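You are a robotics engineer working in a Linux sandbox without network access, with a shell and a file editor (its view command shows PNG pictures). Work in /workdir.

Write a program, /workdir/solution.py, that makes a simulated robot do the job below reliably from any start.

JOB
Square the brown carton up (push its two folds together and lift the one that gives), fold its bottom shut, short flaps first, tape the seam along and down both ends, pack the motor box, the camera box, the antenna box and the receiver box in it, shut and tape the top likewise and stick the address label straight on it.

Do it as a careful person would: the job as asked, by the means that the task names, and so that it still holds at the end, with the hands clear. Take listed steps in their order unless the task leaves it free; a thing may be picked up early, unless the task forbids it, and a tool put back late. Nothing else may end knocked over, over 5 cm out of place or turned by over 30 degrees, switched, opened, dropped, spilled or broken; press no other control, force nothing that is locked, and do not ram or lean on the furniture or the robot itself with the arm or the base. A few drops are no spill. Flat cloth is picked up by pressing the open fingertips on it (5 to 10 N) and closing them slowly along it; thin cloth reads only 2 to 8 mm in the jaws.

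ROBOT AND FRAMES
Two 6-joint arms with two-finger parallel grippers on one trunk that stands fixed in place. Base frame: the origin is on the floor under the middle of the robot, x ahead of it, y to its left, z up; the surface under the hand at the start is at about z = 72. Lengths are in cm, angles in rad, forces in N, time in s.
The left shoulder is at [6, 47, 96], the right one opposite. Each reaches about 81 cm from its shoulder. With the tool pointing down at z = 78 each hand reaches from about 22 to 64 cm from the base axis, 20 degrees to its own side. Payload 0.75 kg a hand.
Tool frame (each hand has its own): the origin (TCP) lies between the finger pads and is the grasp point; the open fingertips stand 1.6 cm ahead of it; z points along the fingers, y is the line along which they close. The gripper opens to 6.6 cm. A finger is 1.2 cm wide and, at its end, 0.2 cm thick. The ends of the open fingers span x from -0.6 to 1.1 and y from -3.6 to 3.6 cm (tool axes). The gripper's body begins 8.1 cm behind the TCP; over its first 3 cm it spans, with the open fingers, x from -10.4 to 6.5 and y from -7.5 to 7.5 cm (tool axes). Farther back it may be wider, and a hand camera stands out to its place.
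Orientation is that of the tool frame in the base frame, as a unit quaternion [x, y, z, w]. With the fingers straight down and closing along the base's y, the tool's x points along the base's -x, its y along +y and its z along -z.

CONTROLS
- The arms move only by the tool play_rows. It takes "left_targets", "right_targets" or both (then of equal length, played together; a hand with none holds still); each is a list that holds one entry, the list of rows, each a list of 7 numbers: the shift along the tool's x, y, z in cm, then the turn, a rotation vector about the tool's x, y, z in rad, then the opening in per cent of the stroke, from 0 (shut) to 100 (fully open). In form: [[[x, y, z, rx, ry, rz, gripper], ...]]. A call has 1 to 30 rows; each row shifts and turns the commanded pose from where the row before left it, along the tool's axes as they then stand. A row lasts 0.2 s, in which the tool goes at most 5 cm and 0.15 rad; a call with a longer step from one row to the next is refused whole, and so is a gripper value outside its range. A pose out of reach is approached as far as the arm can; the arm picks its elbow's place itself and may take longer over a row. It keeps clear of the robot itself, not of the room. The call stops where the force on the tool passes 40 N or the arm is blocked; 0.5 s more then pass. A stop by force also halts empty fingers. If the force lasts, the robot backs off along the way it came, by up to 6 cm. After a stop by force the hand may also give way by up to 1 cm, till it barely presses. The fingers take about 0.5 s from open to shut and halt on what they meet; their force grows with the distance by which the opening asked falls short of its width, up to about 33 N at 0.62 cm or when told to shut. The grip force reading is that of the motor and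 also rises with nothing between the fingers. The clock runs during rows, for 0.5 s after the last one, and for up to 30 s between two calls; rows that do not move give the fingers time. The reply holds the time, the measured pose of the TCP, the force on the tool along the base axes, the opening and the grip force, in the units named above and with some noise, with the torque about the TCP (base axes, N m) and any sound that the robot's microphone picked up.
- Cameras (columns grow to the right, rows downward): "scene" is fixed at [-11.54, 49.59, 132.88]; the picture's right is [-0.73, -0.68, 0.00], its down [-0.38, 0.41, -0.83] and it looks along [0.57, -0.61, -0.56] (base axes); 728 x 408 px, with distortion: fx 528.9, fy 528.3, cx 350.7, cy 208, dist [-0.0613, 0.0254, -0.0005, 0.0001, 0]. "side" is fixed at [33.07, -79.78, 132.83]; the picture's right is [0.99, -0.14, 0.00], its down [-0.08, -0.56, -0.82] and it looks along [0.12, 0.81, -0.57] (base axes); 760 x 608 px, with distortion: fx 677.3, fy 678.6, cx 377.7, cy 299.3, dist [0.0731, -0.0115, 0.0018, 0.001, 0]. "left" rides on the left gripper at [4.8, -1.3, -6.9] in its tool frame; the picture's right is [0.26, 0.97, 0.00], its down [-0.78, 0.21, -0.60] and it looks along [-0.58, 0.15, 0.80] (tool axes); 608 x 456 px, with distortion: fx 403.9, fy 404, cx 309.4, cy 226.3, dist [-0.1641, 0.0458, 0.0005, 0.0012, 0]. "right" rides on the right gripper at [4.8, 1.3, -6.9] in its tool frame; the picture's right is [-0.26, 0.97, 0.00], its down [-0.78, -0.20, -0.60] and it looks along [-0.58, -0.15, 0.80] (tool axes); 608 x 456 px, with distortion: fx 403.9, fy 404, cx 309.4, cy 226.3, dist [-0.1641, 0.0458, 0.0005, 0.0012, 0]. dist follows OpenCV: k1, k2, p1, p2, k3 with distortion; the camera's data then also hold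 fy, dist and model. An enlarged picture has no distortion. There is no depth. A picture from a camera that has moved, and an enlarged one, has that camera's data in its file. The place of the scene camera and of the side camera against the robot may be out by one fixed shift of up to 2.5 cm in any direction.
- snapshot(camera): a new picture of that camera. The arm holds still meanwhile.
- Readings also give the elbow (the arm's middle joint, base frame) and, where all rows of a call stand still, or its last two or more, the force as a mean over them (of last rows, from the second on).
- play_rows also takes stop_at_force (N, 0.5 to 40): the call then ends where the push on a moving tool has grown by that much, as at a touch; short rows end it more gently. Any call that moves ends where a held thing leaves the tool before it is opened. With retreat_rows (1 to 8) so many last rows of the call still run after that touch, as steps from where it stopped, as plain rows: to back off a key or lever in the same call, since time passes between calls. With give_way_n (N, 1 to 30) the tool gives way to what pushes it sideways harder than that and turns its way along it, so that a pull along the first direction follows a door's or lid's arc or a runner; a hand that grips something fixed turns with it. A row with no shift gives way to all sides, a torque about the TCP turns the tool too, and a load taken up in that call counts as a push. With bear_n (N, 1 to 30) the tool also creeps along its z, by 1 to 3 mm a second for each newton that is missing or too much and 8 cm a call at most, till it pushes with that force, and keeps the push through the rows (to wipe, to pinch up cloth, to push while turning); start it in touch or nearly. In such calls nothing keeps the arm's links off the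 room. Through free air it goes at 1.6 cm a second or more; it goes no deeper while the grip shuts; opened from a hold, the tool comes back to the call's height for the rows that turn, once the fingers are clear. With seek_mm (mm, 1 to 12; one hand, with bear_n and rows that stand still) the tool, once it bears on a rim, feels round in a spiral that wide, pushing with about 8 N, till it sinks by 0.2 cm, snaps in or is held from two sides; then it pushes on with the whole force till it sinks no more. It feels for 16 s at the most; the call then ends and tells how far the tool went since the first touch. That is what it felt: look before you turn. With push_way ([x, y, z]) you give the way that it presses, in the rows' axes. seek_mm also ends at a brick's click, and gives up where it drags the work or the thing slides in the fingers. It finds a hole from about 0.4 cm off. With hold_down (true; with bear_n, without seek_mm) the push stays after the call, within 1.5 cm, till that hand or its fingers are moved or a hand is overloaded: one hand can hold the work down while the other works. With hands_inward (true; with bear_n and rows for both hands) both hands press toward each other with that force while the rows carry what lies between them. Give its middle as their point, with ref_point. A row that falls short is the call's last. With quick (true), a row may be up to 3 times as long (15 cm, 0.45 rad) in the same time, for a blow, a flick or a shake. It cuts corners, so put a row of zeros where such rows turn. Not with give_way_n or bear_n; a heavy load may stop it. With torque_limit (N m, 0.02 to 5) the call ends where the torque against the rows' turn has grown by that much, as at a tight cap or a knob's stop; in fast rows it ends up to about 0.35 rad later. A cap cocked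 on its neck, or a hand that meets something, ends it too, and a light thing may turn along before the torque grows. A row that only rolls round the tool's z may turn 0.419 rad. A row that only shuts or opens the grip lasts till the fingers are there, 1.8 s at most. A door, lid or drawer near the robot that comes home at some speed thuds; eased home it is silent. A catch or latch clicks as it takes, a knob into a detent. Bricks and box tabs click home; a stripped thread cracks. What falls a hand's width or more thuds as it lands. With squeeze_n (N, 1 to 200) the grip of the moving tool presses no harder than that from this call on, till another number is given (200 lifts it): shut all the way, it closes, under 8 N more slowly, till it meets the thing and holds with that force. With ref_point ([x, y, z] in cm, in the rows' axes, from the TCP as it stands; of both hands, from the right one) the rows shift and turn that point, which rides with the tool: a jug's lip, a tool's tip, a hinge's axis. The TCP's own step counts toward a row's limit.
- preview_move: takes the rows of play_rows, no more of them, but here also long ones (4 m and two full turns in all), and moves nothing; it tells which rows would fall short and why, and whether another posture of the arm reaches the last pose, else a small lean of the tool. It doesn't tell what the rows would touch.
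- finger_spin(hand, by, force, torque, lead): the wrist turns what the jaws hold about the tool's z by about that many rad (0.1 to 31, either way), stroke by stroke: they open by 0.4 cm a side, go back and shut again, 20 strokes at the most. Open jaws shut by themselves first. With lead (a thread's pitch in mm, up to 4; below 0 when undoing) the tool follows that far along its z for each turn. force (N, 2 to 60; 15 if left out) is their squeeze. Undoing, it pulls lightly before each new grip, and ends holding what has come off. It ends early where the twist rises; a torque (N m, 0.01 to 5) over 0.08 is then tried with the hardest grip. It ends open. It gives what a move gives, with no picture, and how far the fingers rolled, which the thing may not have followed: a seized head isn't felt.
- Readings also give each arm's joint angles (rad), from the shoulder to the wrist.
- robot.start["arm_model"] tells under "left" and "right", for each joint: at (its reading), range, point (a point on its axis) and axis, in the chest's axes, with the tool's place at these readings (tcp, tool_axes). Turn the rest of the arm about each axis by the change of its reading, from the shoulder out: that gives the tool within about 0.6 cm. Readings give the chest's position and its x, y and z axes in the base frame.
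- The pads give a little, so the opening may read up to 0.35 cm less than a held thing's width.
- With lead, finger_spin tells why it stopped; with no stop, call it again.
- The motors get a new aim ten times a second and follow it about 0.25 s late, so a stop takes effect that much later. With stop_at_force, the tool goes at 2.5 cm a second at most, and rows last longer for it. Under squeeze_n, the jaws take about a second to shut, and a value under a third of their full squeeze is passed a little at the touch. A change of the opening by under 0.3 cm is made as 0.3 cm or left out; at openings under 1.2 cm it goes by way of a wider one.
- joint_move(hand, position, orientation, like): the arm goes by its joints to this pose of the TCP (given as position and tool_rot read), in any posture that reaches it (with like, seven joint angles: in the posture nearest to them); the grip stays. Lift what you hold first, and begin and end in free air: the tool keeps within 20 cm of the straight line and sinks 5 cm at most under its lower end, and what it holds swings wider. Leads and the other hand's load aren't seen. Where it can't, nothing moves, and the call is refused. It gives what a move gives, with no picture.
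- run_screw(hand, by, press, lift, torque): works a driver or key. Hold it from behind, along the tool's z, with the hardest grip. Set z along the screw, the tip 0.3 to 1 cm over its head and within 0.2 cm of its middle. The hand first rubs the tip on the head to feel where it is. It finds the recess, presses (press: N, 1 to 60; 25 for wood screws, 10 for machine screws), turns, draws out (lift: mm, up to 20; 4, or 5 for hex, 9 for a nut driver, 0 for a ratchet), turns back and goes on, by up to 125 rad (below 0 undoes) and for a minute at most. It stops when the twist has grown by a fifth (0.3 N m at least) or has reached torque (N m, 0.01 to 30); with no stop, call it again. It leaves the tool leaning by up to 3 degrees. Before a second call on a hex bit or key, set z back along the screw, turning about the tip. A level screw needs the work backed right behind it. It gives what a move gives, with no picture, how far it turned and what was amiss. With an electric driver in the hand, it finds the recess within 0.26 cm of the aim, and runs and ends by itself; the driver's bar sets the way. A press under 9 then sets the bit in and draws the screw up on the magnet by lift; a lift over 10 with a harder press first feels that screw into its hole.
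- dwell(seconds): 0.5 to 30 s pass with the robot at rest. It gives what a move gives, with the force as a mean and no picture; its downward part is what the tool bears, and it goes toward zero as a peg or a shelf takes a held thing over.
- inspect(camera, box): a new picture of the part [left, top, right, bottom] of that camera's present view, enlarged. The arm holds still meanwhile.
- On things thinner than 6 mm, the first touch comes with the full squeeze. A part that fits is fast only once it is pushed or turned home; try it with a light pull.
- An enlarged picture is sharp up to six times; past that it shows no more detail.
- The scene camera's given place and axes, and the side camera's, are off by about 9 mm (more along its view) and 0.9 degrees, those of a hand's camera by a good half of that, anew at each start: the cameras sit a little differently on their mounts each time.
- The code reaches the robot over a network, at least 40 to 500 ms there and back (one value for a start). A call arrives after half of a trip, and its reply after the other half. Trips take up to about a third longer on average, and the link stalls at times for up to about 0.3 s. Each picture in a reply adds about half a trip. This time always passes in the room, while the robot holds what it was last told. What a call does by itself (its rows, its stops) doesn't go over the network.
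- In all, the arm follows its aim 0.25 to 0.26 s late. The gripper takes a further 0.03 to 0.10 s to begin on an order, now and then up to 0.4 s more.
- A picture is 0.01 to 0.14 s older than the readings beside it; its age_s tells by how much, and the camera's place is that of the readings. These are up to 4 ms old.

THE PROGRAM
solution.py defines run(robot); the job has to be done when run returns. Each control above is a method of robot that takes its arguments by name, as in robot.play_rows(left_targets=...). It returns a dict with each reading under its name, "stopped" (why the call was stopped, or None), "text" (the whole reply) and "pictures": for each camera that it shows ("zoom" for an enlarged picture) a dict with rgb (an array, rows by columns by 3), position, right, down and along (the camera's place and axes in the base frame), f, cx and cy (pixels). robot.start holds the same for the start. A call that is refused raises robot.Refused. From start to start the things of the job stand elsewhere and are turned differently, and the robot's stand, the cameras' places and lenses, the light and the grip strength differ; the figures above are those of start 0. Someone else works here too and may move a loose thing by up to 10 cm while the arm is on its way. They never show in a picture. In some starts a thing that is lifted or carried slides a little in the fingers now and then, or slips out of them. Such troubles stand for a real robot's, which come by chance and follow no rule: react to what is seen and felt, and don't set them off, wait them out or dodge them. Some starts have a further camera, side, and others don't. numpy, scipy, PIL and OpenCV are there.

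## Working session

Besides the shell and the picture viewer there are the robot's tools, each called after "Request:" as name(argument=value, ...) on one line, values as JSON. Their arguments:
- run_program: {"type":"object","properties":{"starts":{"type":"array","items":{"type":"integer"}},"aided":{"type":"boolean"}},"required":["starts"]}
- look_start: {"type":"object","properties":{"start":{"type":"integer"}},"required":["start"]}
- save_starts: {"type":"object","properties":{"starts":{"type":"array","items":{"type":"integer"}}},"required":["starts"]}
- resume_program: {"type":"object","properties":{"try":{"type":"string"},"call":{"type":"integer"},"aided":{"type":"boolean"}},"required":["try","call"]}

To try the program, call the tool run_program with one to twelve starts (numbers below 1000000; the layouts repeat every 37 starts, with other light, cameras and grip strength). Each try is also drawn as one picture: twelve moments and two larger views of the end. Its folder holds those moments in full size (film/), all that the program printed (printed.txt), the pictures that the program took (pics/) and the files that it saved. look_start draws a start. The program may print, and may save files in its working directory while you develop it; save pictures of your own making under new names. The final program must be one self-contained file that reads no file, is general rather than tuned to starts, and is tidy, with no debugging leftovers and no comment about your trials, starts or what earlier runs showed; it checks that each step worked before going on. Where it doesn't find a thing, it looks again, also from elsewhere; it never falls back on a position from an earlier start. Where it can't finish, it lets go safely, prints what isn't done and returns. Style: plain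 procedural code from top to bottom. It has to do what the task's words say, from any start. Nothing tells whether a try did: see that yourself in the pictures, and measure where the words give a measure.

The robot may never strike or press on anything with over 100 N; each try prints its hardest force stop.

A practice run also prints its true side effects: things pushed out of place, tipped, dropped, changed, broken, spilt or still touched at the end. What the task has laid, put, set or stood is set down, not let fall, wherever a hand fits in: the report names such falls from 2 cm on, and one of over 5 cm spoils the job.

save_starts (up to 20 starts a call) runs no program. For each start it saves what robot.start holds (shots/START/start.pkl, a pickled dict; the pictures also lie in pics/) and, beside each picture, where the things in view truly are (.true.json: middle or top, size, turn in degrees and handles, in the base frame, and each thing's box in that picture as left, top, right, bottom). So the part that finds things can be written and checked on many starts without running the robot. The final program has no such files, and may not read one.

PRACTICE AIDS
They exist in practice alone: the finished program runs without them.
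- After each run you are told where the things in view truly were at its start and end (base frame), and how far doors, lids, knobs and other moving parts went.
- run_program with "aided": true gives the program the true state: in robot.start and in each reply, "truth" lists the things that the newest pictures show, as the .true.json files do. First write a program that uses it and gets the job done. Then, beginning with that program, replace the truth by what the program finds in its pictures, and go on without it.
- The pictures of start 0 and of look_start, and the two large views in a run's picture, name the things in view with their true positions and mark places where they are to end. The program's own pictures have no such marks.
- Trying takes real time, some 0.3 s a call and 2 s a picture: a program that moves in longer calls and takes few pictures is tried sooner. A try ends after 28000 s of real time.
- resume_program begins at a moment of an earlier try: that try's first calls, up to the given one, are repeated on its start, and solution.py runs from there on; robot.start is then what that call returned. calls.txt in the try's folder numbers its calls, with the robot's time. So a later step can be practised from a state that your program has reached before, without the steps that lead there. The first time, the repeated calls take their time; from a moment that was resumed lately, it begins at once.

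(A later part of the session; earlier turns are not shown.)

View /workdir/v/a.jpg

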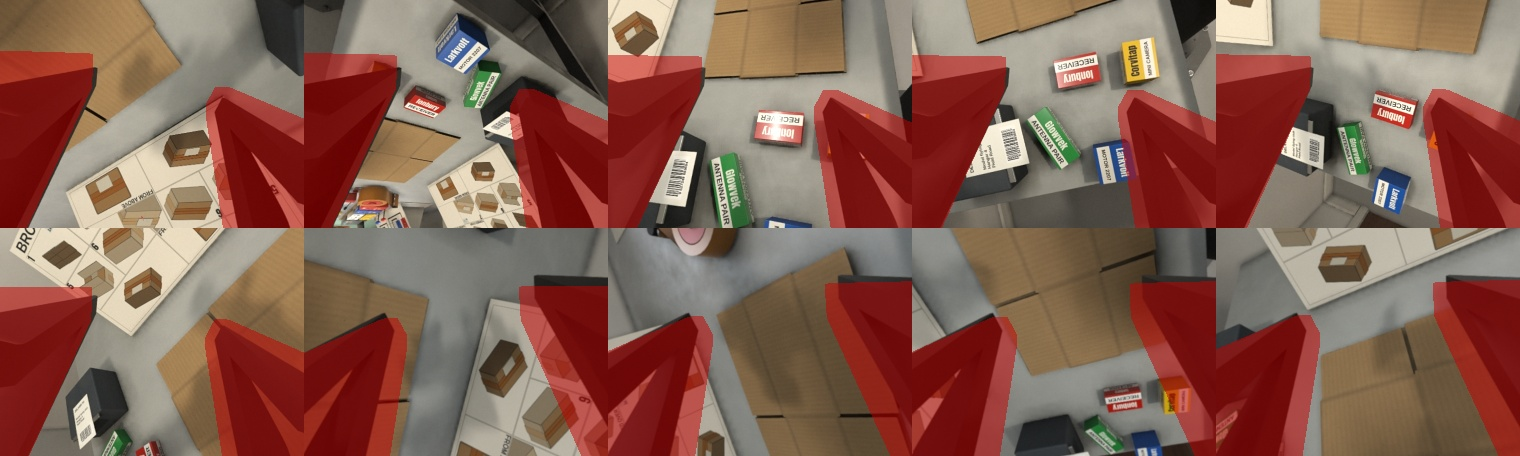

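```bash
cd /workdir; ls; ls src dev runs | head -150; cat src/1_core.py
```

```text
dev
pics
runs
shots
solution.py
src
start0
v
dev:
b
ba.py
ba2.py
ba3.py
base.py
camfit.py
e1.py
e10.py
e11.py
e12.py
e13.py
e14.py
e15.py
e16.py
e17.py
e18.py
e19.py
e2.py
e20.py
e21.py
e22.py
e23.py
e24.py
e25.py
e26.py
e27.py
e28.py
e29.py
e3.py
e30.py
e31.py
e32.py
e33.py
e34.py
e35.py
e36.py
e37.py
e4.py
e5.py
e6.py
e7.py
e8.py
e9.py
geo.py
kp.py
lay.py
ld.py
lib0.py
lib1.py
mock.py
mont.py
plot.py
views.py

runs:
003_start0
004_start0
005_start10
006_start18
007_start18
008_start18
009_start18
010_start18
011_start18
012_start18
013_start18
014_start18
015_start18
016_start18
017_start18
018_start18
019_start18
020_start18
021_start18
022_start18
023_start18
024_start18
025_start18
026_start18
027_start18
028_start18
029_start18
030_start18
031_start18
032_start18
033_start18
034_start18
035_start18
036_start18
037_start18
038_start18
039_start18
040_start18
041_start18
042_start18
043_start18
044_start18
045_start18
046_start18
047_start18
048_start18
049_start18
050_start18

src:
1_core.py
2_sight.py
"""Put up a flat carton, tape its bottom, pack four boxes, tape its top and label it.

Lengths are in cm and forces in N. A hand's pose is (place of the fingertips, tool axes as columns).
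On the carton, u runs along the seam toward the right hand and v across it, away from the robot.
"""
import itertools
import re

import cv2
import numpy as np
from scipy.optimize import least_squares
from scipy.spatial import cKDTree
from scipy.spatial.transform import Rotation

HANDS = ("left", "right")
OTHER = {"left": "right", "right": "left"}
SIDE = {"left": -1.0, "right": 1.0}
X, Y, Z = np.eye(3)
NONE = np.zeros(3)

TABLE = 72.0
DECK, DECK_FRONT = 83.3, 20.0
OPEN, TIP = 6.6, 1.6
UPPER_ARM, FOREARM, HAND_LENGTH, KINK = 30.58, 30.0, 21.58, 0.1962
LOWEST = np.array([-3.054, -1.815, 0.035, -3.054, -1.833, -3.054])
HIGHEST = np.array([3.054, 1.222, 3.107, 3.054, 2.199, 3.054])
STIFFNESS = np.array([66, 250, 290, 25, 100, 5]) * 100.0
FRICTION = np.array([0.0015, 0.0115, 0.0095, 0.004, 0.005, 0.003])
FLANGE = np.array([[0.0, 0, 1], [0, 1, 0], [-1, 0, 0]])
REST = np.array([0.25, -0.35, 1.9, 0.0, 1.3, 0.25])

LINK = {}    # the robot and its last reply
ARM = {}     # for each hand: its aim, its calibration and what it holds
WORLD = {}   # for each thing: the blocks (middle, axes, half sizes) that the arms keep clear of


class Trouble(Exception):
    """A step did not go as planned."""


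# ---------------------------------------------------------------- geometry

def vec(*values):
    return np.array(values, float)


def unit(v):
    return v / np.linalg.norm(v)


def norm(v):
    return float(np.linalg.norm(v))


def sin(degrees):
    return np.sin(np.radians(degrees))


def cos(degrees):
    return np.cos(np.radians(degrees))


def heading(degrees):
    return vec(cos(degrees), sin(degrees), 0)


def bearing(v):
    return float(np.degrees(np.arctan2(v[1], v[0])))


def wrap(degrees, period=360):
    return (degrees + period / 2) % period - period / 2


def turn(axis, degrees):
    return cv2.Rodrigues(unit(axis) * np.radians(degrees))[0]


def turn_of(axes):
    return Rotation.from_matrix(axes).as_rotvec()


def frame(along, closing):
    """Tool axes with the fingers pointing `along` and closing about the way of `closing`."""
    z = unit(along)
    y = unit(closing - z * (closing @ z))
    return np.column_stack([np.cross(y, z), y, z])


def block(middle, axes, size):
    return np.asarray(middle, float), axes, np.asarray(size, float) / 2


def corners(part):
    middle, axes, half = part
    return middle + (np.array(list(itertools.product((-1, 1), repeat=3))) * half) @ axes.T


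def skin(low, high, step=1.3):
    """Points on the faces of an upright block."""
    lines = [np.linspace(a, b, int((b - a) / step) + 2) for a, b in zip(low, high)]
    points = np.stack(np.meshgrid(*lines), -1).reshape(-1, 3)
    return points[(np.isclose(points, low) | np.isclose(points, high)).any(1)]


def distance(points, part):
    middle, axes, half = part
    beyond = np.abs((points - middle) @ axes) - half
    return np.linalg.norm(np.maximum(beyond, 0), axis=-1) + np.minimum(beyond.max(-1), 0)


# ---------------------------------------------------------------- the arms

def shoulder(hand):
    return vec(6, -47 * SIDE[hand], 96)


def about(axis, angle):
    return cv2.Rodrigues(axis * angle)[0]


def chain(hand, q):
    """The fingertips, the tool's axes, and a point and the axis of each joint."""
    s, base = SIDE[hand], shoulder(hand)
    waist = about(Z, s * q[0])
    elbow = base + waist @ about(Y, q[1] + KINK) @ Z * UPPER_ARM
    forearm = waist @ about(Y, q[1] + q[2] - np.pi / 2)
    wrist = elbow + FOREARM * forearm[:, 0]
    rolled = forearm @ about(X, s * q[3])
    flange = rolled @ about(Y, q[4]) @ about(X, s * q[5])
    points = np.array([base, base, elbow, wrist, wrist, wrist])
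    axes = np.array([s * Z, waist[:, 1], waist[:, 1], s * forearm[:, 0], rolled[:, 1], s * flange[:, 0]])
    return wrist + HAND_LENGTH * flange[:, 0], flange @ FLANGE, points, axes


def forward(hand, q):
    return chain(hand, q)[:2]


def levers(hand, q, point=NONE):
    """How a point of the tool moves and how the tool turns with each joint."""
    tip, tool, points, axes = chain(hand, q)
    return np.cross(axes, tip + tool @ point - points).T, axes.T


def inverse(hand, tip, tool, near=None):
    """Joint angles for a pose, or None where it lies out of reach or past a joint's limit."""
    s = SIDE[hand]
    wrist = tip - HAND_LENGTH * tool[:, 2] - shoulder(hand)
    reach, radius = norm(wrist), np.hypot(wrist[0], wrist[1])
    if not 10 < reach < UPPER_ARM + FOREARM - 0.4:
        return None
    waist = np.arctan2(wrist[1], wrist[0])
    lift = np.arctan2(radius, wrist[2]) - np.arccos((UPPER_ARM**2 + reach**2 - FOREARM**2) / (2 * UPPER_ARM * reach))
    dip = np.arctan2(UPPER_ARM * np.cos(lift) - wrist[2], radius - UPPER_ARM * np.sin(lift))
    m = (about(Z, waist) @ about(Y, dip)).T @ tool @ FLANGE.T
    q = vec(s * waist, lift - KINK, dip - lift + KINK + np.pi / 2, s * np.arctan2(m[1, 0], -m[2, 0]),
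            np.arccos(np.clip(m[0, 0], -1, 1)), s * np.arctan2(m[0, 1], m[0, 2]))
    jumps = near is not None and np.abs(q - near).max() > 1.2
    return None if jumps or (q < LOWEST + 0.05).any() or (q > HIGHEST - 0.05).any() else q


def ease(hand, q):
    """How far a posture stays from the limits of reach, of the joints and of a straight wrist."""
    stretch = UPPER_ARM + FOREARM - norm(chain(hand, q)[2][3] - shoulder(hand))
    return min((q - LOWEST).min(), (HIGHEST - q).min(), q[4] - 0.1, stretch / 10)


def read_pose(hand):
    reply = LINK["reply"]
    tool = Rotation.from_quat(reply[hand + "_tool_rot"]).as_matrix()
    return np.array(reply[hand + "_position"]) + TIP * tool[:, 2], tool


def read_joints(hand):
    return np.array(LINK["reply"][hand + "_joint angles"])[[0, 1, 3, 4, 5, 6]]


def joints(hand):
    return read_joints(hand) + ARM[hand]["offset"]


def pose(hand):
    return forward(hand, joints(hand))


def aim(hand):
    return forward(hand, ARM[hand]["q"])


def width(hand):
    return LINK["reply"][hand + "_width"]


def lag(hand):
    return ARM[hand]["q"] - joints(hand)


def connect(robot):
    LINK.update(robot=robot, reply=robot.start, heard=[])
    for hand in HANDS:
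        ARM[hand] = dict(offset=np.zeros(6), mount=np.zeros(6), bias=np.zeros(6), friction=FRICTION.copy(), trails=[],
                         opening=min(width(hand), OPEN), load=None, point=NONE)
        anchor(hand)


def anchor(hand):
    """After a stop the robot takes the measured pose for its aim; follow suit."""
    ARM[hand].update(sent=read_pose(hand), q=joints(hand), way=np.zeros(6), trim=np.zeros(6), push=NONE)


# ---------------------------------------------------------------- keeping clear

def hand_shape(hand, opening):
    """The convex parts of a hand as points in the tool's axes, from the fingertips."""
    fingers = [np.array([(x * min(0.55 + 0.33 * d, 2.9), s * (opening / 2 + y), -d)
                         for d in np.arange(0, 9.4, 0.77) for x in (-1, 0, 1) for y in (0.05 * d, min(0.2 + 0.4 * d, 2.55))])
               for s in (-1, 1)]
    lens = 1.3 * SIDE[hand]
    return fingers + [skin((-2, -7.5, -11.9), (2, 7.5, -9.3), 1.6), skin((3.5, lens - 1.2, -10.6), (6.5, lens + 1.2, -8.9)),
                      skin((-12, -2.3, -15.6), (-6.5, 2.3, -10.9), 1.9), skin((-4.3, -3, -23), (2, 3, -11), 2.5)]


SHAPES = {}
LIMB = skin((-2.5, -2.8, -3), (2.5, 2.8, 30), 3)


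def body(hand, q, opening):
    """The convex parts of an arm, with what it holds, as points in the base frame."""
    key = hand, round(opening * 4) / 4
    if key not in SHAPES:
        SHAPES[key] = hand_shape(*key)
    tip, tool, points, axes = chain(hand, q)
    load = ARM[hand]["load"]
    parts = [tip + part @ tool.T for part in SHAPES[key] + ([] if load is None else [load])]
    return parts + [points[2] + LIMB @ frame(points[3] - points[2], axes[1]).T]


def room(hand, q, opening, but=()):
    """The least distance from an arm to the table, the robot's deck and the things not named in `but`."""
    points = np.vstack(body(hand, q, opening))
    least = 99.0 if "table" in but else points[:, 2].min() - TABLE
    if "deck" not in but:
        least = min(least, distance(points, block((DECK_FRONT - 25, 0, DECK - 10), np.eye(3), (50, 130, 20))).min())
    for name, parts in WORLD.items():
        if name not in but:
            for part in parts:
                least = min(least, distance(points, part).min())
    return least


def apart(qs, openings):
    left, right = (np.vstack(body(hand, qs[hand], openings[hand])) for hand in HANDS)
    return min(cKDTree(left).query(right, distance_upper_bound=9)[0].min(), 9)


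def between(hand, q0, q1, step=4.4, swing=0.13):
    """Postures on the way from q0 to q1, with no more than one row between any two."""
    count = 1
    while True:
        qs = [q0 + (q1 - q0) * k / count for k in range(count + 1)]
        poses = [forward(hand, q) for q in qs]
        worst = max(max(norm(a[0] - b[0]) / step, norm(a[1] - b[1]) / 1.414 / swing) for a, b in zip(poses, poses[1:]))
        if worst <= 1:
            return qs[1:]
        count = int(count * worst) + 1


def detours(hand, q):
    """Postures that lie above a posture, or back from it."""
    tip, tool = forward(hand, q)
    home = unit((shoulder(hand) - tip) * (1, 1, 0))
    shifts = [7 * Z, 5 * Z - 6 * tool[:, 2], 14 * Z, 12 * Z + 10 * home, 22 * Z + 8 * home]
    found = [inverse(hand, tip + shift, tool, q) for shift in shifts]
    return [q] + [other for other in found if other is not None]


def route(hand, goal, opening, around=None):
    """A free way from the present aim to a posture; `around` is where the other arm stands, if it counts."""
    start, other = ARM[hand]["q"], OTHER[hand]
    wide = max(opening, ARM[hand]["opening"])

    def clearance(q):
        gap = 9 if around is None else apart({hand: q, other: around[0]}, {hand: wide, other: around[1]})
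        return min(room(hand, q, wide), gap - 1)

    ends = [(forward(hand, q)[0], clearance(q) - 0.4) for q in (start, goal)]
    legs = {}

    def free(q):
        tip = forward(hand, q)[0]
        return clearance(q) >= min([2.2] + [gap + 0.2 * norm(tip - place) for place, gap in ends])

    def leg(a, b):
        key = a.tobytes(), b.tobytes()
        if key not in legs:
            qs = between(hand, a, b) if norm(a - b) > 1e-6 else []
            legs[key] = qs if all(free(q) for q in qs[1::2] + qs[::2]) else None
        return legs[key]

    ways = []
    for a, b in itertools.product(detours(hand, start), detours(hand, goal)):
        high = (a + b) / 2 - vec(0, 0.45, 0.1, 0, 0, 0)
        ways += [[start, a, b, goal], [start, a, high, b, goal], [start, a, REST, b, goal]]
    for way in sorted(ways, key=lambda way: sum(norm((a - b) * (1, 1, 1, 0.4, 0.4, 0.2)) for a, b in zip(way, way[1:]))):
        if all(leg(a, b) is not None for a, b in zip(way, way[1:])):
            return [q for a, b in zip(way, way[1:]) for q in leg(a, b)] or [goal]
    return None


# ---------------------------------------------------------------- moving

def row(hand, q, opening, push):
    """The next row of play_rows, led ahead by the joints' friction and by the force that is wanted."""
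    arm = ARM[hand]
    arm["way"] = np.clip(arm["way"] + (q - arm["q"]) / 0.002, -1, 1)
    lead = arm["bias"] + arm["trim"] + arm["friction"] * arm["way"] + levers(hand, q, arm["point"])[0].T @ push / STIFFNESS
    tip, tool = forward(hand, q - arm["offset"] + lead)
    was_tip, was_tool = arm["sent"]
    shift = was_tool.T @ (tip - TIP * tool[:, 2] - was_tip + TIP * was_tool[:, 2])
    swing = turn_of(was_tool.T @ tool)
    share = min(1, 4.95 / max(norm(shift), 1e-6), 0.149 / max(norm(swing), 1e-6))
    tool = was_tool @ cv2.Rodrigues(share * swing)[0]
    tip = was_tip - TIP * was_tool[:, 2] + was_tool @ shift * share + TIP * tool[:, 2]
    arm.update(q=q, opening=opening, push=push, sent=(tip, tool))
    return [float(x) for x in (*share * shift, *share * swing, np.clip(opening / OPEN, 0, 1) * 100)]


def play(tracks):
    """Play lists of (joint angles, opening, force) for one or both hands."""
    count = max(len(track) for track in tracks.values())
    tracks = {hand: tracks.get(hand) or [(ARM[hand]["q"], ARM[hand]["opening"], ARM[hand]["push"])] for hand in HANDS}
    done = repeats = 0
    while done < count:
        steps = range(done, min(done + 30, count))
        rows = {hand + "_targets": [[row(hand, *track[min(k, len(track) - 1)]) for k in steps]] for hand, track in tracks.items()}
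        reply = LINK["reply"] = LINK["robot"].play_rows(**rows)
        LINK["heard"] += [line for line in reply["text"].split("\n") if line.startswith("heard")]
        short = [hand for hand in HANDS if any(key.startswith(hand + " hand out of reach") for key in reply)]
        for hand in HANDS if reply["stopped"] else short:
            anchor(hand)
        if short:
            raise Trouble(f"the {short[0]} hand fell short of its way")
        if not reply["stopped"]:
            done += len(steps)
            continue
        carrying = any(ARM[hand]["load"] is not None and hand in reply["stopped"] for hand in HANDS)
        at = re.search(r"row (\d+)", reply["stopped"])
        repeats += 1
        if "held thing" not in reply["stopped"] or carrying or not at or repeats > 5:
            raise Trouble(reply["stopped"])
        done += int(at[1]) - 1


def straight(hand, q, targets, counts):
    """Rows along straight lines through targets (tip, tool, opening, force), or None where one is out of reach."""
    track = []
    for (tip0, tool0, _, push0), (tip1, tool1, opening, push1), count in zip(targets, targets[1:], counts):
        swing = turn_of(tool0.T @ tool1)
        for k in np.arange(1, count + 1) / count:
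            q = inverse(hand, tip0 + (tip1 - tip0) * k, tool0 @ cv2.Rodrigues(swing * k)[0], q)
            if q is None:
                return None
            track.append((q, opening, push0 + (push1 - push0) * k))
    return track


def at(tip=None, tool=None, opening=None, push=None):
    """A target; what is left out stays as it is."""
    return tip, tool, opening, push


def move(*stages, speed=3.0, swing=0.11):
    """Go straight through stages, each a target for one or both hands, at so many cm and rad a row."""
    hands = [hand for hand in HANDS if any(hand in stage for stage in stages)]
    targets = {hand: [(*aim(hand), ARM[hand]["opening"], ARM[hand]["push"])] for hand in hands}
    counts = []
    for stage in stages:
        most = 0
        for hand in hands:
            old = targets[hand][-1]
            new = tuple(was if wanted is None else wanted for was, wanted in zip(old, stage.get(hand, at())))
            targets[hand].append(new)
            most = max(most, norm(new[0] - old[0]) / speed, norm(turn_of(old[1].T @ new[1])) / swing, norm(new[3] - old[3]) / 3)
        counts.append(int(most) + 1)
    tracks = {hand: straight(hand, ARM[hand]["q"], targets[hand], counts) for hand in hands}
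    if any(track is None for track in tracks.values()):
        raise Trouble("a straight move leaves the arm's reach")
    play(tracks)


def go(hand, *target, speed=3.0, swing=0.11, **named):
    move({hand: at(*target, **named)}, speed=speed, swing=swing)


def shift(hand, by, **named):
    go(hand, aim(hand)[0] + by, **named)


def grip(hand, opening, rows=3):
    move(*[{hand: at(opening=opening)}] * rows)


def learn(hand):
    """Update the model of how far each joint trails its command, from a move in free air."""
    arm = ARM[hand]
    trail = lag(hand) + arm["bias"] + arm["friction"] * arm["way"]
    arm["trails"] = arm["trails"][-39:] + [(arm["way"].copy(), trail)]
    ways, trails = (np.array(column) for column in zip(*arm["trails"]))
    for j in range(6):
        good = (np.abs(ways[:, j]) > 0.99) & (np.abs(trails[:, j]) < 0.06)
        terms = np.vstack([np.column_stack([np.ones(good.sum()), ways[good, j]]), 0.8 * np.eye(2)])
        bias, friction = np.linalg.lstsq(terms, np.r_[trails[good, j], 0, 0.8 * FRICTION[j]], rcond=None)[0]
        arm["bias"][j], arm["friction"][j] = bias, max(friction, 0.4 * FRICTION[j])


def travel(goals):
    """Bring hands through free air to postures; goals maps a hand to (joint angles, opening)."""
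    if any(q is None for q, _ in goals.values()):
        raise Trouble("a pose is out of reach")
    now = {hand: (ARM[hand]["q"], ARM[hand]["opening"]) for hand in HANDS}
    plans = []
    if len(goals) == 2:
        ways = {hand: route(hand, *goals[hand]) for hand in HANDS}
        if all(ways.values()):
            need = min([3.5] + [apart(*({hand: end[hand][i] for hand in HANDS} for i in (0, 1))) - 0.5 for end in (now, goals)])
            openings = {hand: goals[hand][1] for hand in HANDS}
            steps = range(max(len(way) for way in ways.values()))
            if all(apart({hand: way[min(k, len(way) - 1)] for hand, way in ways.items()}, openings) >= need for k in steps):
                plans = [ways]
    for order in itertools.permutations(goals):
        if not plans:
            places = dict(now)
            for hand in order:
                plans.append({hand: route(hand, *goals[hand], places[OTHER[hand]])})
                places[hand] = goals[hand]
            plans = plans if all(way for plan in plans for way in plan.values()) else []
    if not plans:
        raise Trouble("no free way for the arms")
    for ways in plans:
        tracks = {}
        for hand, way in ways.items():
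            ARM[hand]["trim"] = np.zeros(6)
            before = way[-2] if len(way) > 1 else ARM[hand]["q"]
            tracks[hand] = [(q, goals[hand][1], NONE) for q in way[:-1] + [0.3 * before + 0.7 * way[-1], way[-1]]]
        play(tracks)
        for hand in ways:
            if norm(pose(hand)[0] - aim(hand)[0]) > 4:
                anchor(hand)
                raise Trouble(f"the {hand} hand did not get where it was sent")
            if ARM[hand]["load"] is None:
                learn(hand)


def reach(targets):
    """Travel to targets (tip, tool, opening)."""
    travel({hand: (inverse(hand, tip, tool), ARM[hand]["opening"] if opening is None else opening)
            for hand, (tip, tool, opening, _) in targets.items()})


def settle(*hands, within=0.2):
    """In free air, trim the commands till the hands stand where they are meant to."""
    for _ in range(3):
        tracks = {}
        for hand in hands:
            arm, error = ARM[hand], lag(hand)
            reaches = levers(hand, arm["q"], arm["point"])[0]
            if norm(reaches @ error) > within or np.abs(error).max() > 0.025:
                matters = (np.linalg.norm(reaches, axis=0) * np.abs(error) > within / 3) | (np.abs(error) > 0.012)
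                arm["trim"] = np.clip(arm["trim"] + 0.85 * error * matters, -0.07, 0.07)
                back = matters & (error * arm["way"] < 0)
                arm["way"] = np.where(back, 0.6 * np.sign(error), arm["way"])
                tracks[hand] = [(arm["q"], arm["opening"], arm["push"])]
        if not tracks:
            return
        play(tracks)
```

```bash
cd /workdir; cat src/2_sight.py; cat dev/ld.py; cat dev/views.py
```

```text
# ---------------------------------------------------------------- pictures

LENS = {hand: vec(4.76, 1.26 * SIDE[hand], -8.52) for hand in HANDS}
GAZE = {hand: unit(vec(-0.58, -0.15 * SIDE[hand], 0.8)) for hand in HANDS}


def picture(hand):
    """A picture of a hand's camera without distortion, with the readings that belong to it."""
    reply = LINK["reply"] = LINK["robot"].snapshot(camera=hand)
    shot = reply["pictures"][hand]
    lens = np.array([[shot["f"], 0, shot["cx"]], [0, shot.get("fy", shot["f"]), shot["cy"]], [0, 0, 1]])
    rgb = cv2.undistort(shot["rgb"], lens, np.asarray(shot.get("dist", np.zeros(5)), float))
    axes = Rotation.from_matrix(np.column_stack([shot["right"], shot["down"], shot["along"]])).as_matrix()
    view = dict(hand=hand, rgb=rgb, lens=lens, read=(read_joints(hand), np.asarray(shot["position"], float), axes))
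    place(view, ARM[hand]["offset"], ARM[hand]["mount"])
    view["hidden"] = cover(view, [part for arm in HANDS for part in body(arm, joints(arm), width(arm))[:2 if arm == hand else None]], 12)
    return view


def place(view, offset, mount):
    """Work out where the camera truly was, given the joints' offsets and the error of its mount."""
    q, eye, axes = view["read"]
    read_tip, read_tool = forward(view["hand"], q)
    tip, tool = forward(view["hand"], q + offset)
    view["eye"] = tip + tool @ (read_tool.T @ (eye - read_tip) + mount[:3])
    view["axes"] = tool @ read_tool.T @ axes @ cv2.Rodrigues(mount[3:])[0]


def project(view, points):
    seen = (points - view["eye"]) @ view["axes"]
    return (seen / np.maximum(seen[..., 2:], 0.5)) @ view["lens"][:2].T


def rays(view, pixels):
    return np.column_stack([pixels, np.ones(len(pixels))]) @ np.linalg.inv(view["lens"]).T @ view["axes"].T


def cover(view, shapes, margin=0, scale=1.0):
    """A mask of the pixels that convex sets of points cover."""
    mask = np.zeros([round(side * scale) for side in view["rgb"].shape[:2]], np.uint8)
    for points in shapes:
        points = points[(points - view["eye"]) @ view["axes"][:, 2] > 0.5]
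        if len(points) > 2:
            pixels = np.clip((project(view, points) + 0.5) * scale - 0.5, -4000, 4000)
            cv2.fillConvexPoly(mask, cv2.convexHull(np.round(pixels * 8).astype(np.int32)), 1, shift=3)
    return cv2.dilate(mask, np.ones((2 * margin + 1,) * 2, np.uint8)) > 0 if margin else mask > 0


# ---------------------------------------------------------------- calibration

def landmarks(view):
    grey = cv2.resize(cv2.cvtColor(view["rgb"], cv2.COLOR_RGB2GRAY), None, fx=2, fy=2, interpolation=cv2.INTER_CUBIC)
    mask = cv2.resize((~view["hidden"]).astype(np.uint8), grey.shape[::-1], interpolation=cv2.INTER_NEAREST)
    marks, looks = cv2.SIFT_create(1500, contrastThreshold=0.02).detectAndCompute(grey, mask)
    if len(marks) < 2:
        return np.zeros((0, 3)), None
    pixels = (np.array([mark.pt for mark in marks]) - 0.75) / 2
    return rays(view, pixels) @ view["axes"], looks


def crossing(eyes0, rays0, eyes1, rays1):
    """Where pairs of rays come nearest, and by what angle they miss each other."""
    rays0, rays1 = (r / np.linalg.norm(r, axis=1, keepdims=True) for r in (rays0, rays1))
    base, normal = eyes1 - eyes0, np.cross(rays0, rays1)
    square = (normal**2).sum(1) + 1e-9
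    depth = (np.cross(base, rays1) * normal).sum(1) / square
    spread = np.sqrt((np.cross(base, rays0)**2).sum(1) + (np.cross(base, rays1)**2).sum(1))
    return eyes0 + rays0 * depth[:, None], (base * normal).sum(1) / spread


def pair_landmarks(views):
    """Rows of (first view, second view, ray in the first, ray in the second) for landmarks seen twice."""
    marks, pairs = [landmarks(view) for view in views], []
    for i, j in itertools.combinations(range(len(views)), 2):
        if marks[i][1] is None or marks[j][1] is None or norm(views[i]["eye"] - views[j]["eye"]) < 3:
            continue
        alike = np.array([(a.queryIdx, a.trainIdx) for a, b in cv2.BFMatcher().knnMatch(marks[i][1], marks[j][1], k=2)
                          if a.distance < 0.72 * b.distance], int).reshape(-1, 2)
        first, second = marks[i][0][alike[:, 0]], marks[j][0][alike[:, 1]]
        points, miss = crossing(views[i]["eye"], first @ views[i]["axes"].T, views[j]["eye"], second @ views[j]["axes"].T)
        likely = (np.abs(miss) < 0.14) & (np.abs(points[:, 2] - TABLE - 10) < 35) & (points[:, 0] > 10)
        if likely.sum() >= 10:
            first, second = first[likely], second[likely]
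            fits = cv2.findEssentialMat(first[:, :2], second[:, :2], np.eye(3), cv2.RANSAC, 0.999, 0.003)[1]
            if fits is not None and fits.sum() >= 10:
                kept = np.flatnonzero(fits)
                pairs += [(i, j, *first[k], *second[k]) for k in kept[::1 + len(kept) // 120]]
    return np.array(pairs).reshape(-1, 8)


def calibrate(views):
    """Find the joints' offsets and the cameras' mount errors that make all views agree.

    Returns the landmarks' places, or None where the pictures do not settle it.
    """
    pairs = pair_landmarks(views)
    if len(pairs) < 150:
        return None
    i, j = pairs[:, :2].astype(int).T
    usual = np.tile(np.r_[np.radians([0.7, 0.7, 0.9, 2.5, 2.5, 2.5]), [0.5] * 3, [0.009] * 3], 2)

    def cross(x):
        for view in views:
            errors = (x * usual).reshape(2, 2, 6)[HANDS.index(view["hand"])]
            place(view, *errors)
        eyes, axes = (np.array([view[key] for view in views]) for key in ("eye", "axes"))
        return crossing(eyes[i], np.einsum("nij,nj->ni", axes[i], pairs[:, 2:5]), eyes[j], np.einsum("nij,nj->ni", axes[j], pairs[:, 5:]))

    x = np.zeros(24)
    for noise in (0.05, 0.02, 0.008, 0.004, 0.002, 0.0015):
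        def misfit(x):
            miss = cross(x)[1] / noise
            return np.r_[np.sign(miss) * np.sqrt(np.log1p(miss**2)), x]
        x = least_squares(misfit, x, method="lm", max_nfev=150).x
    points, miss = cross(x)
    good = np.abs(miss) < 0.003
    if good.mean() < 0.6:
        return None
    for hand, (offset, mount) in zip(HANDS, (x * usual).reshape(2, 2, 6)):
        ARM[hand]["q"] = ARM[hand]["q"] + offset - ARM[hand]["offset"]
        ARM[hand].update(offset=offset, mount=mount)
    return points[good]


"load the sources as one namespace: from ld import *"
import glob,pickle,json,sys,time
for _f in sorted(glob.glob('/workdir/src/[0-9]*.py')): exec(compile(open(_f).read(),_f,'exec'),globals())
np.set_printoptions(precision=2,suppress=True,linewidth=200)
def things(s):
    T={}
    for f in sorted(glob.glob(f'/workdir/shots/{s}/pics/*.true.json')):
        for t in json.load(open(f))['things']: T[t['name']]=t
    return T
class Still:
    def __init__(s,r): s.start=r
    def snapshot(s,camera): return s.start
VIEWS={'left': [[0.925, 0.585, 1.28, -0.283, 1.195, 0.159], [1.118, 0.568, 1.57, -0.922, 1.457, -0.251], [1.005, 0.335, 1.55, -0.651, 1.116, -0.714], [0.928, -0.073, 2.114, -0.775, 1.216, -0.253], [0.383, -0.033, 2.048, -0.204, 0.811, -1.219], [0.149, -0.443, 2.507, 0.233, 0.832, -1.191], [0.599, 0.465, 1.434, 0.249, 1.135, -0.729], [0.733, 0.641, 0.978, 0.356, 1.724, -0.132], [0.365, 0.452, 1.308, 0.376, 1.8, -0.046], [0.348, 0.897, 1.202, 1.007, 1.79, -0.248], [0.222, 0.028, 2.399, 1.54, 0.899, 0.341], [0.581, -0.161, 2.568, 1.794, 0.626, -0.169], [0.392, 0.106, 2.404, 1.608, 0.925, -0.647], [-0.197, -0.234, 2.744, 1.377, 1.172, -0.587], [0.771, 0.251, 1.956, 1.138, 0.391, 0.158], [0.268, 0.077, 1.942, 0.738, 1.111, 0.962], [0.827, -0.037, 1.962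, 0.327, 1.016, 1.068], [1.06, 0.068, 1.855, -0.007, 0.939, 1.227], [0.571, 0.341, 1.612, 0.112, 0.79, 1.23], [0.623, 0.487, 1.236, 0.597, 1.143, 1.642], [0.953, 0.035, 1.977, -0.25, 0.646, 2.502], [0.973, 0.857, 0.924, -0.522, 0.653, 2.652], [0.003, 0.173, 2.219, 1.554, 0.713, 2.015], [1.116, 0.537, 1.047, -0.793, 1.802, -1.482], [1.104, 0.692, 0.973, -0.819, 1.746, -2.293], [1.294, 0.711, 1.187, -1.211, 1.114, -2.493]], 'right': [[0.38, 0.44, 1.315, 0.6, 1.243, 1.441], [0.781, 0.536, 1.233, 0.988, 0.874, 1.453], [0.763, 0.319, 1.796, 1.459, 0.39, 1.389], [0.634, 0.621, 0.962, 0.62, 1.128, 2.026], [0.954, 0.789, 0.986, -0.098, 0.696, 1.938], [0.794, 0.331, 1.615, -0.128, 0.78, 1.481], [1.139, 0.426, 1.657, -0.534, 0.414, 2.024], [1.028, 0.088, 1.993, -0.414, 0.496, 2.704], [0.962, 0.052, 1.943, -0.307, 1.054, 0.63], [1.167, 0.266, 1.793, -0.564, 1.525, 0.032], [0.956, 0.366, 1.383, -0.129, 1.721, -0.117], [0.482, 0.02, 1.901, 0.49, 1.129, 0.454], [0.396, 0.149, 1.983, 1.126, 1.038, 0.136], [0.617, 0.516, 1.223, 0.19, 1.676, -0.855], [0.906, 0.745, 0.762, -0.112, 1.777, -0.584], [0.96, 0.46, 1.471, -0.545, 0.988, -0.758], [0.368, 0.13, 2.089, -0.058, 0.457, -1.447], [0.076, 0.195, 1.927, 0.596, 1.099, -0.897], [0.958, 0.527, 1.169, -0.63, 1.669, -1.715], [1.155, 0.531, 1.69, -1.428, 0.976, -0.915], [1.37, 0.269, 2.113, -1.338, 1.373, -0.919], [1.488, 0.201, 2.033, -1.347, 1.075, -1.645], [1.293, 0.232, 1.975, -1.342, 0.641, -2.181], [1.213, 0.64, 1.245, -1.234, 0.666, -2.041], [0.777, 0.521, 1.182, -0.121, 0.879, -2.773], [-0.063, -0.277, 2.666, 1.749, 0.521, 1.96]]}
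```

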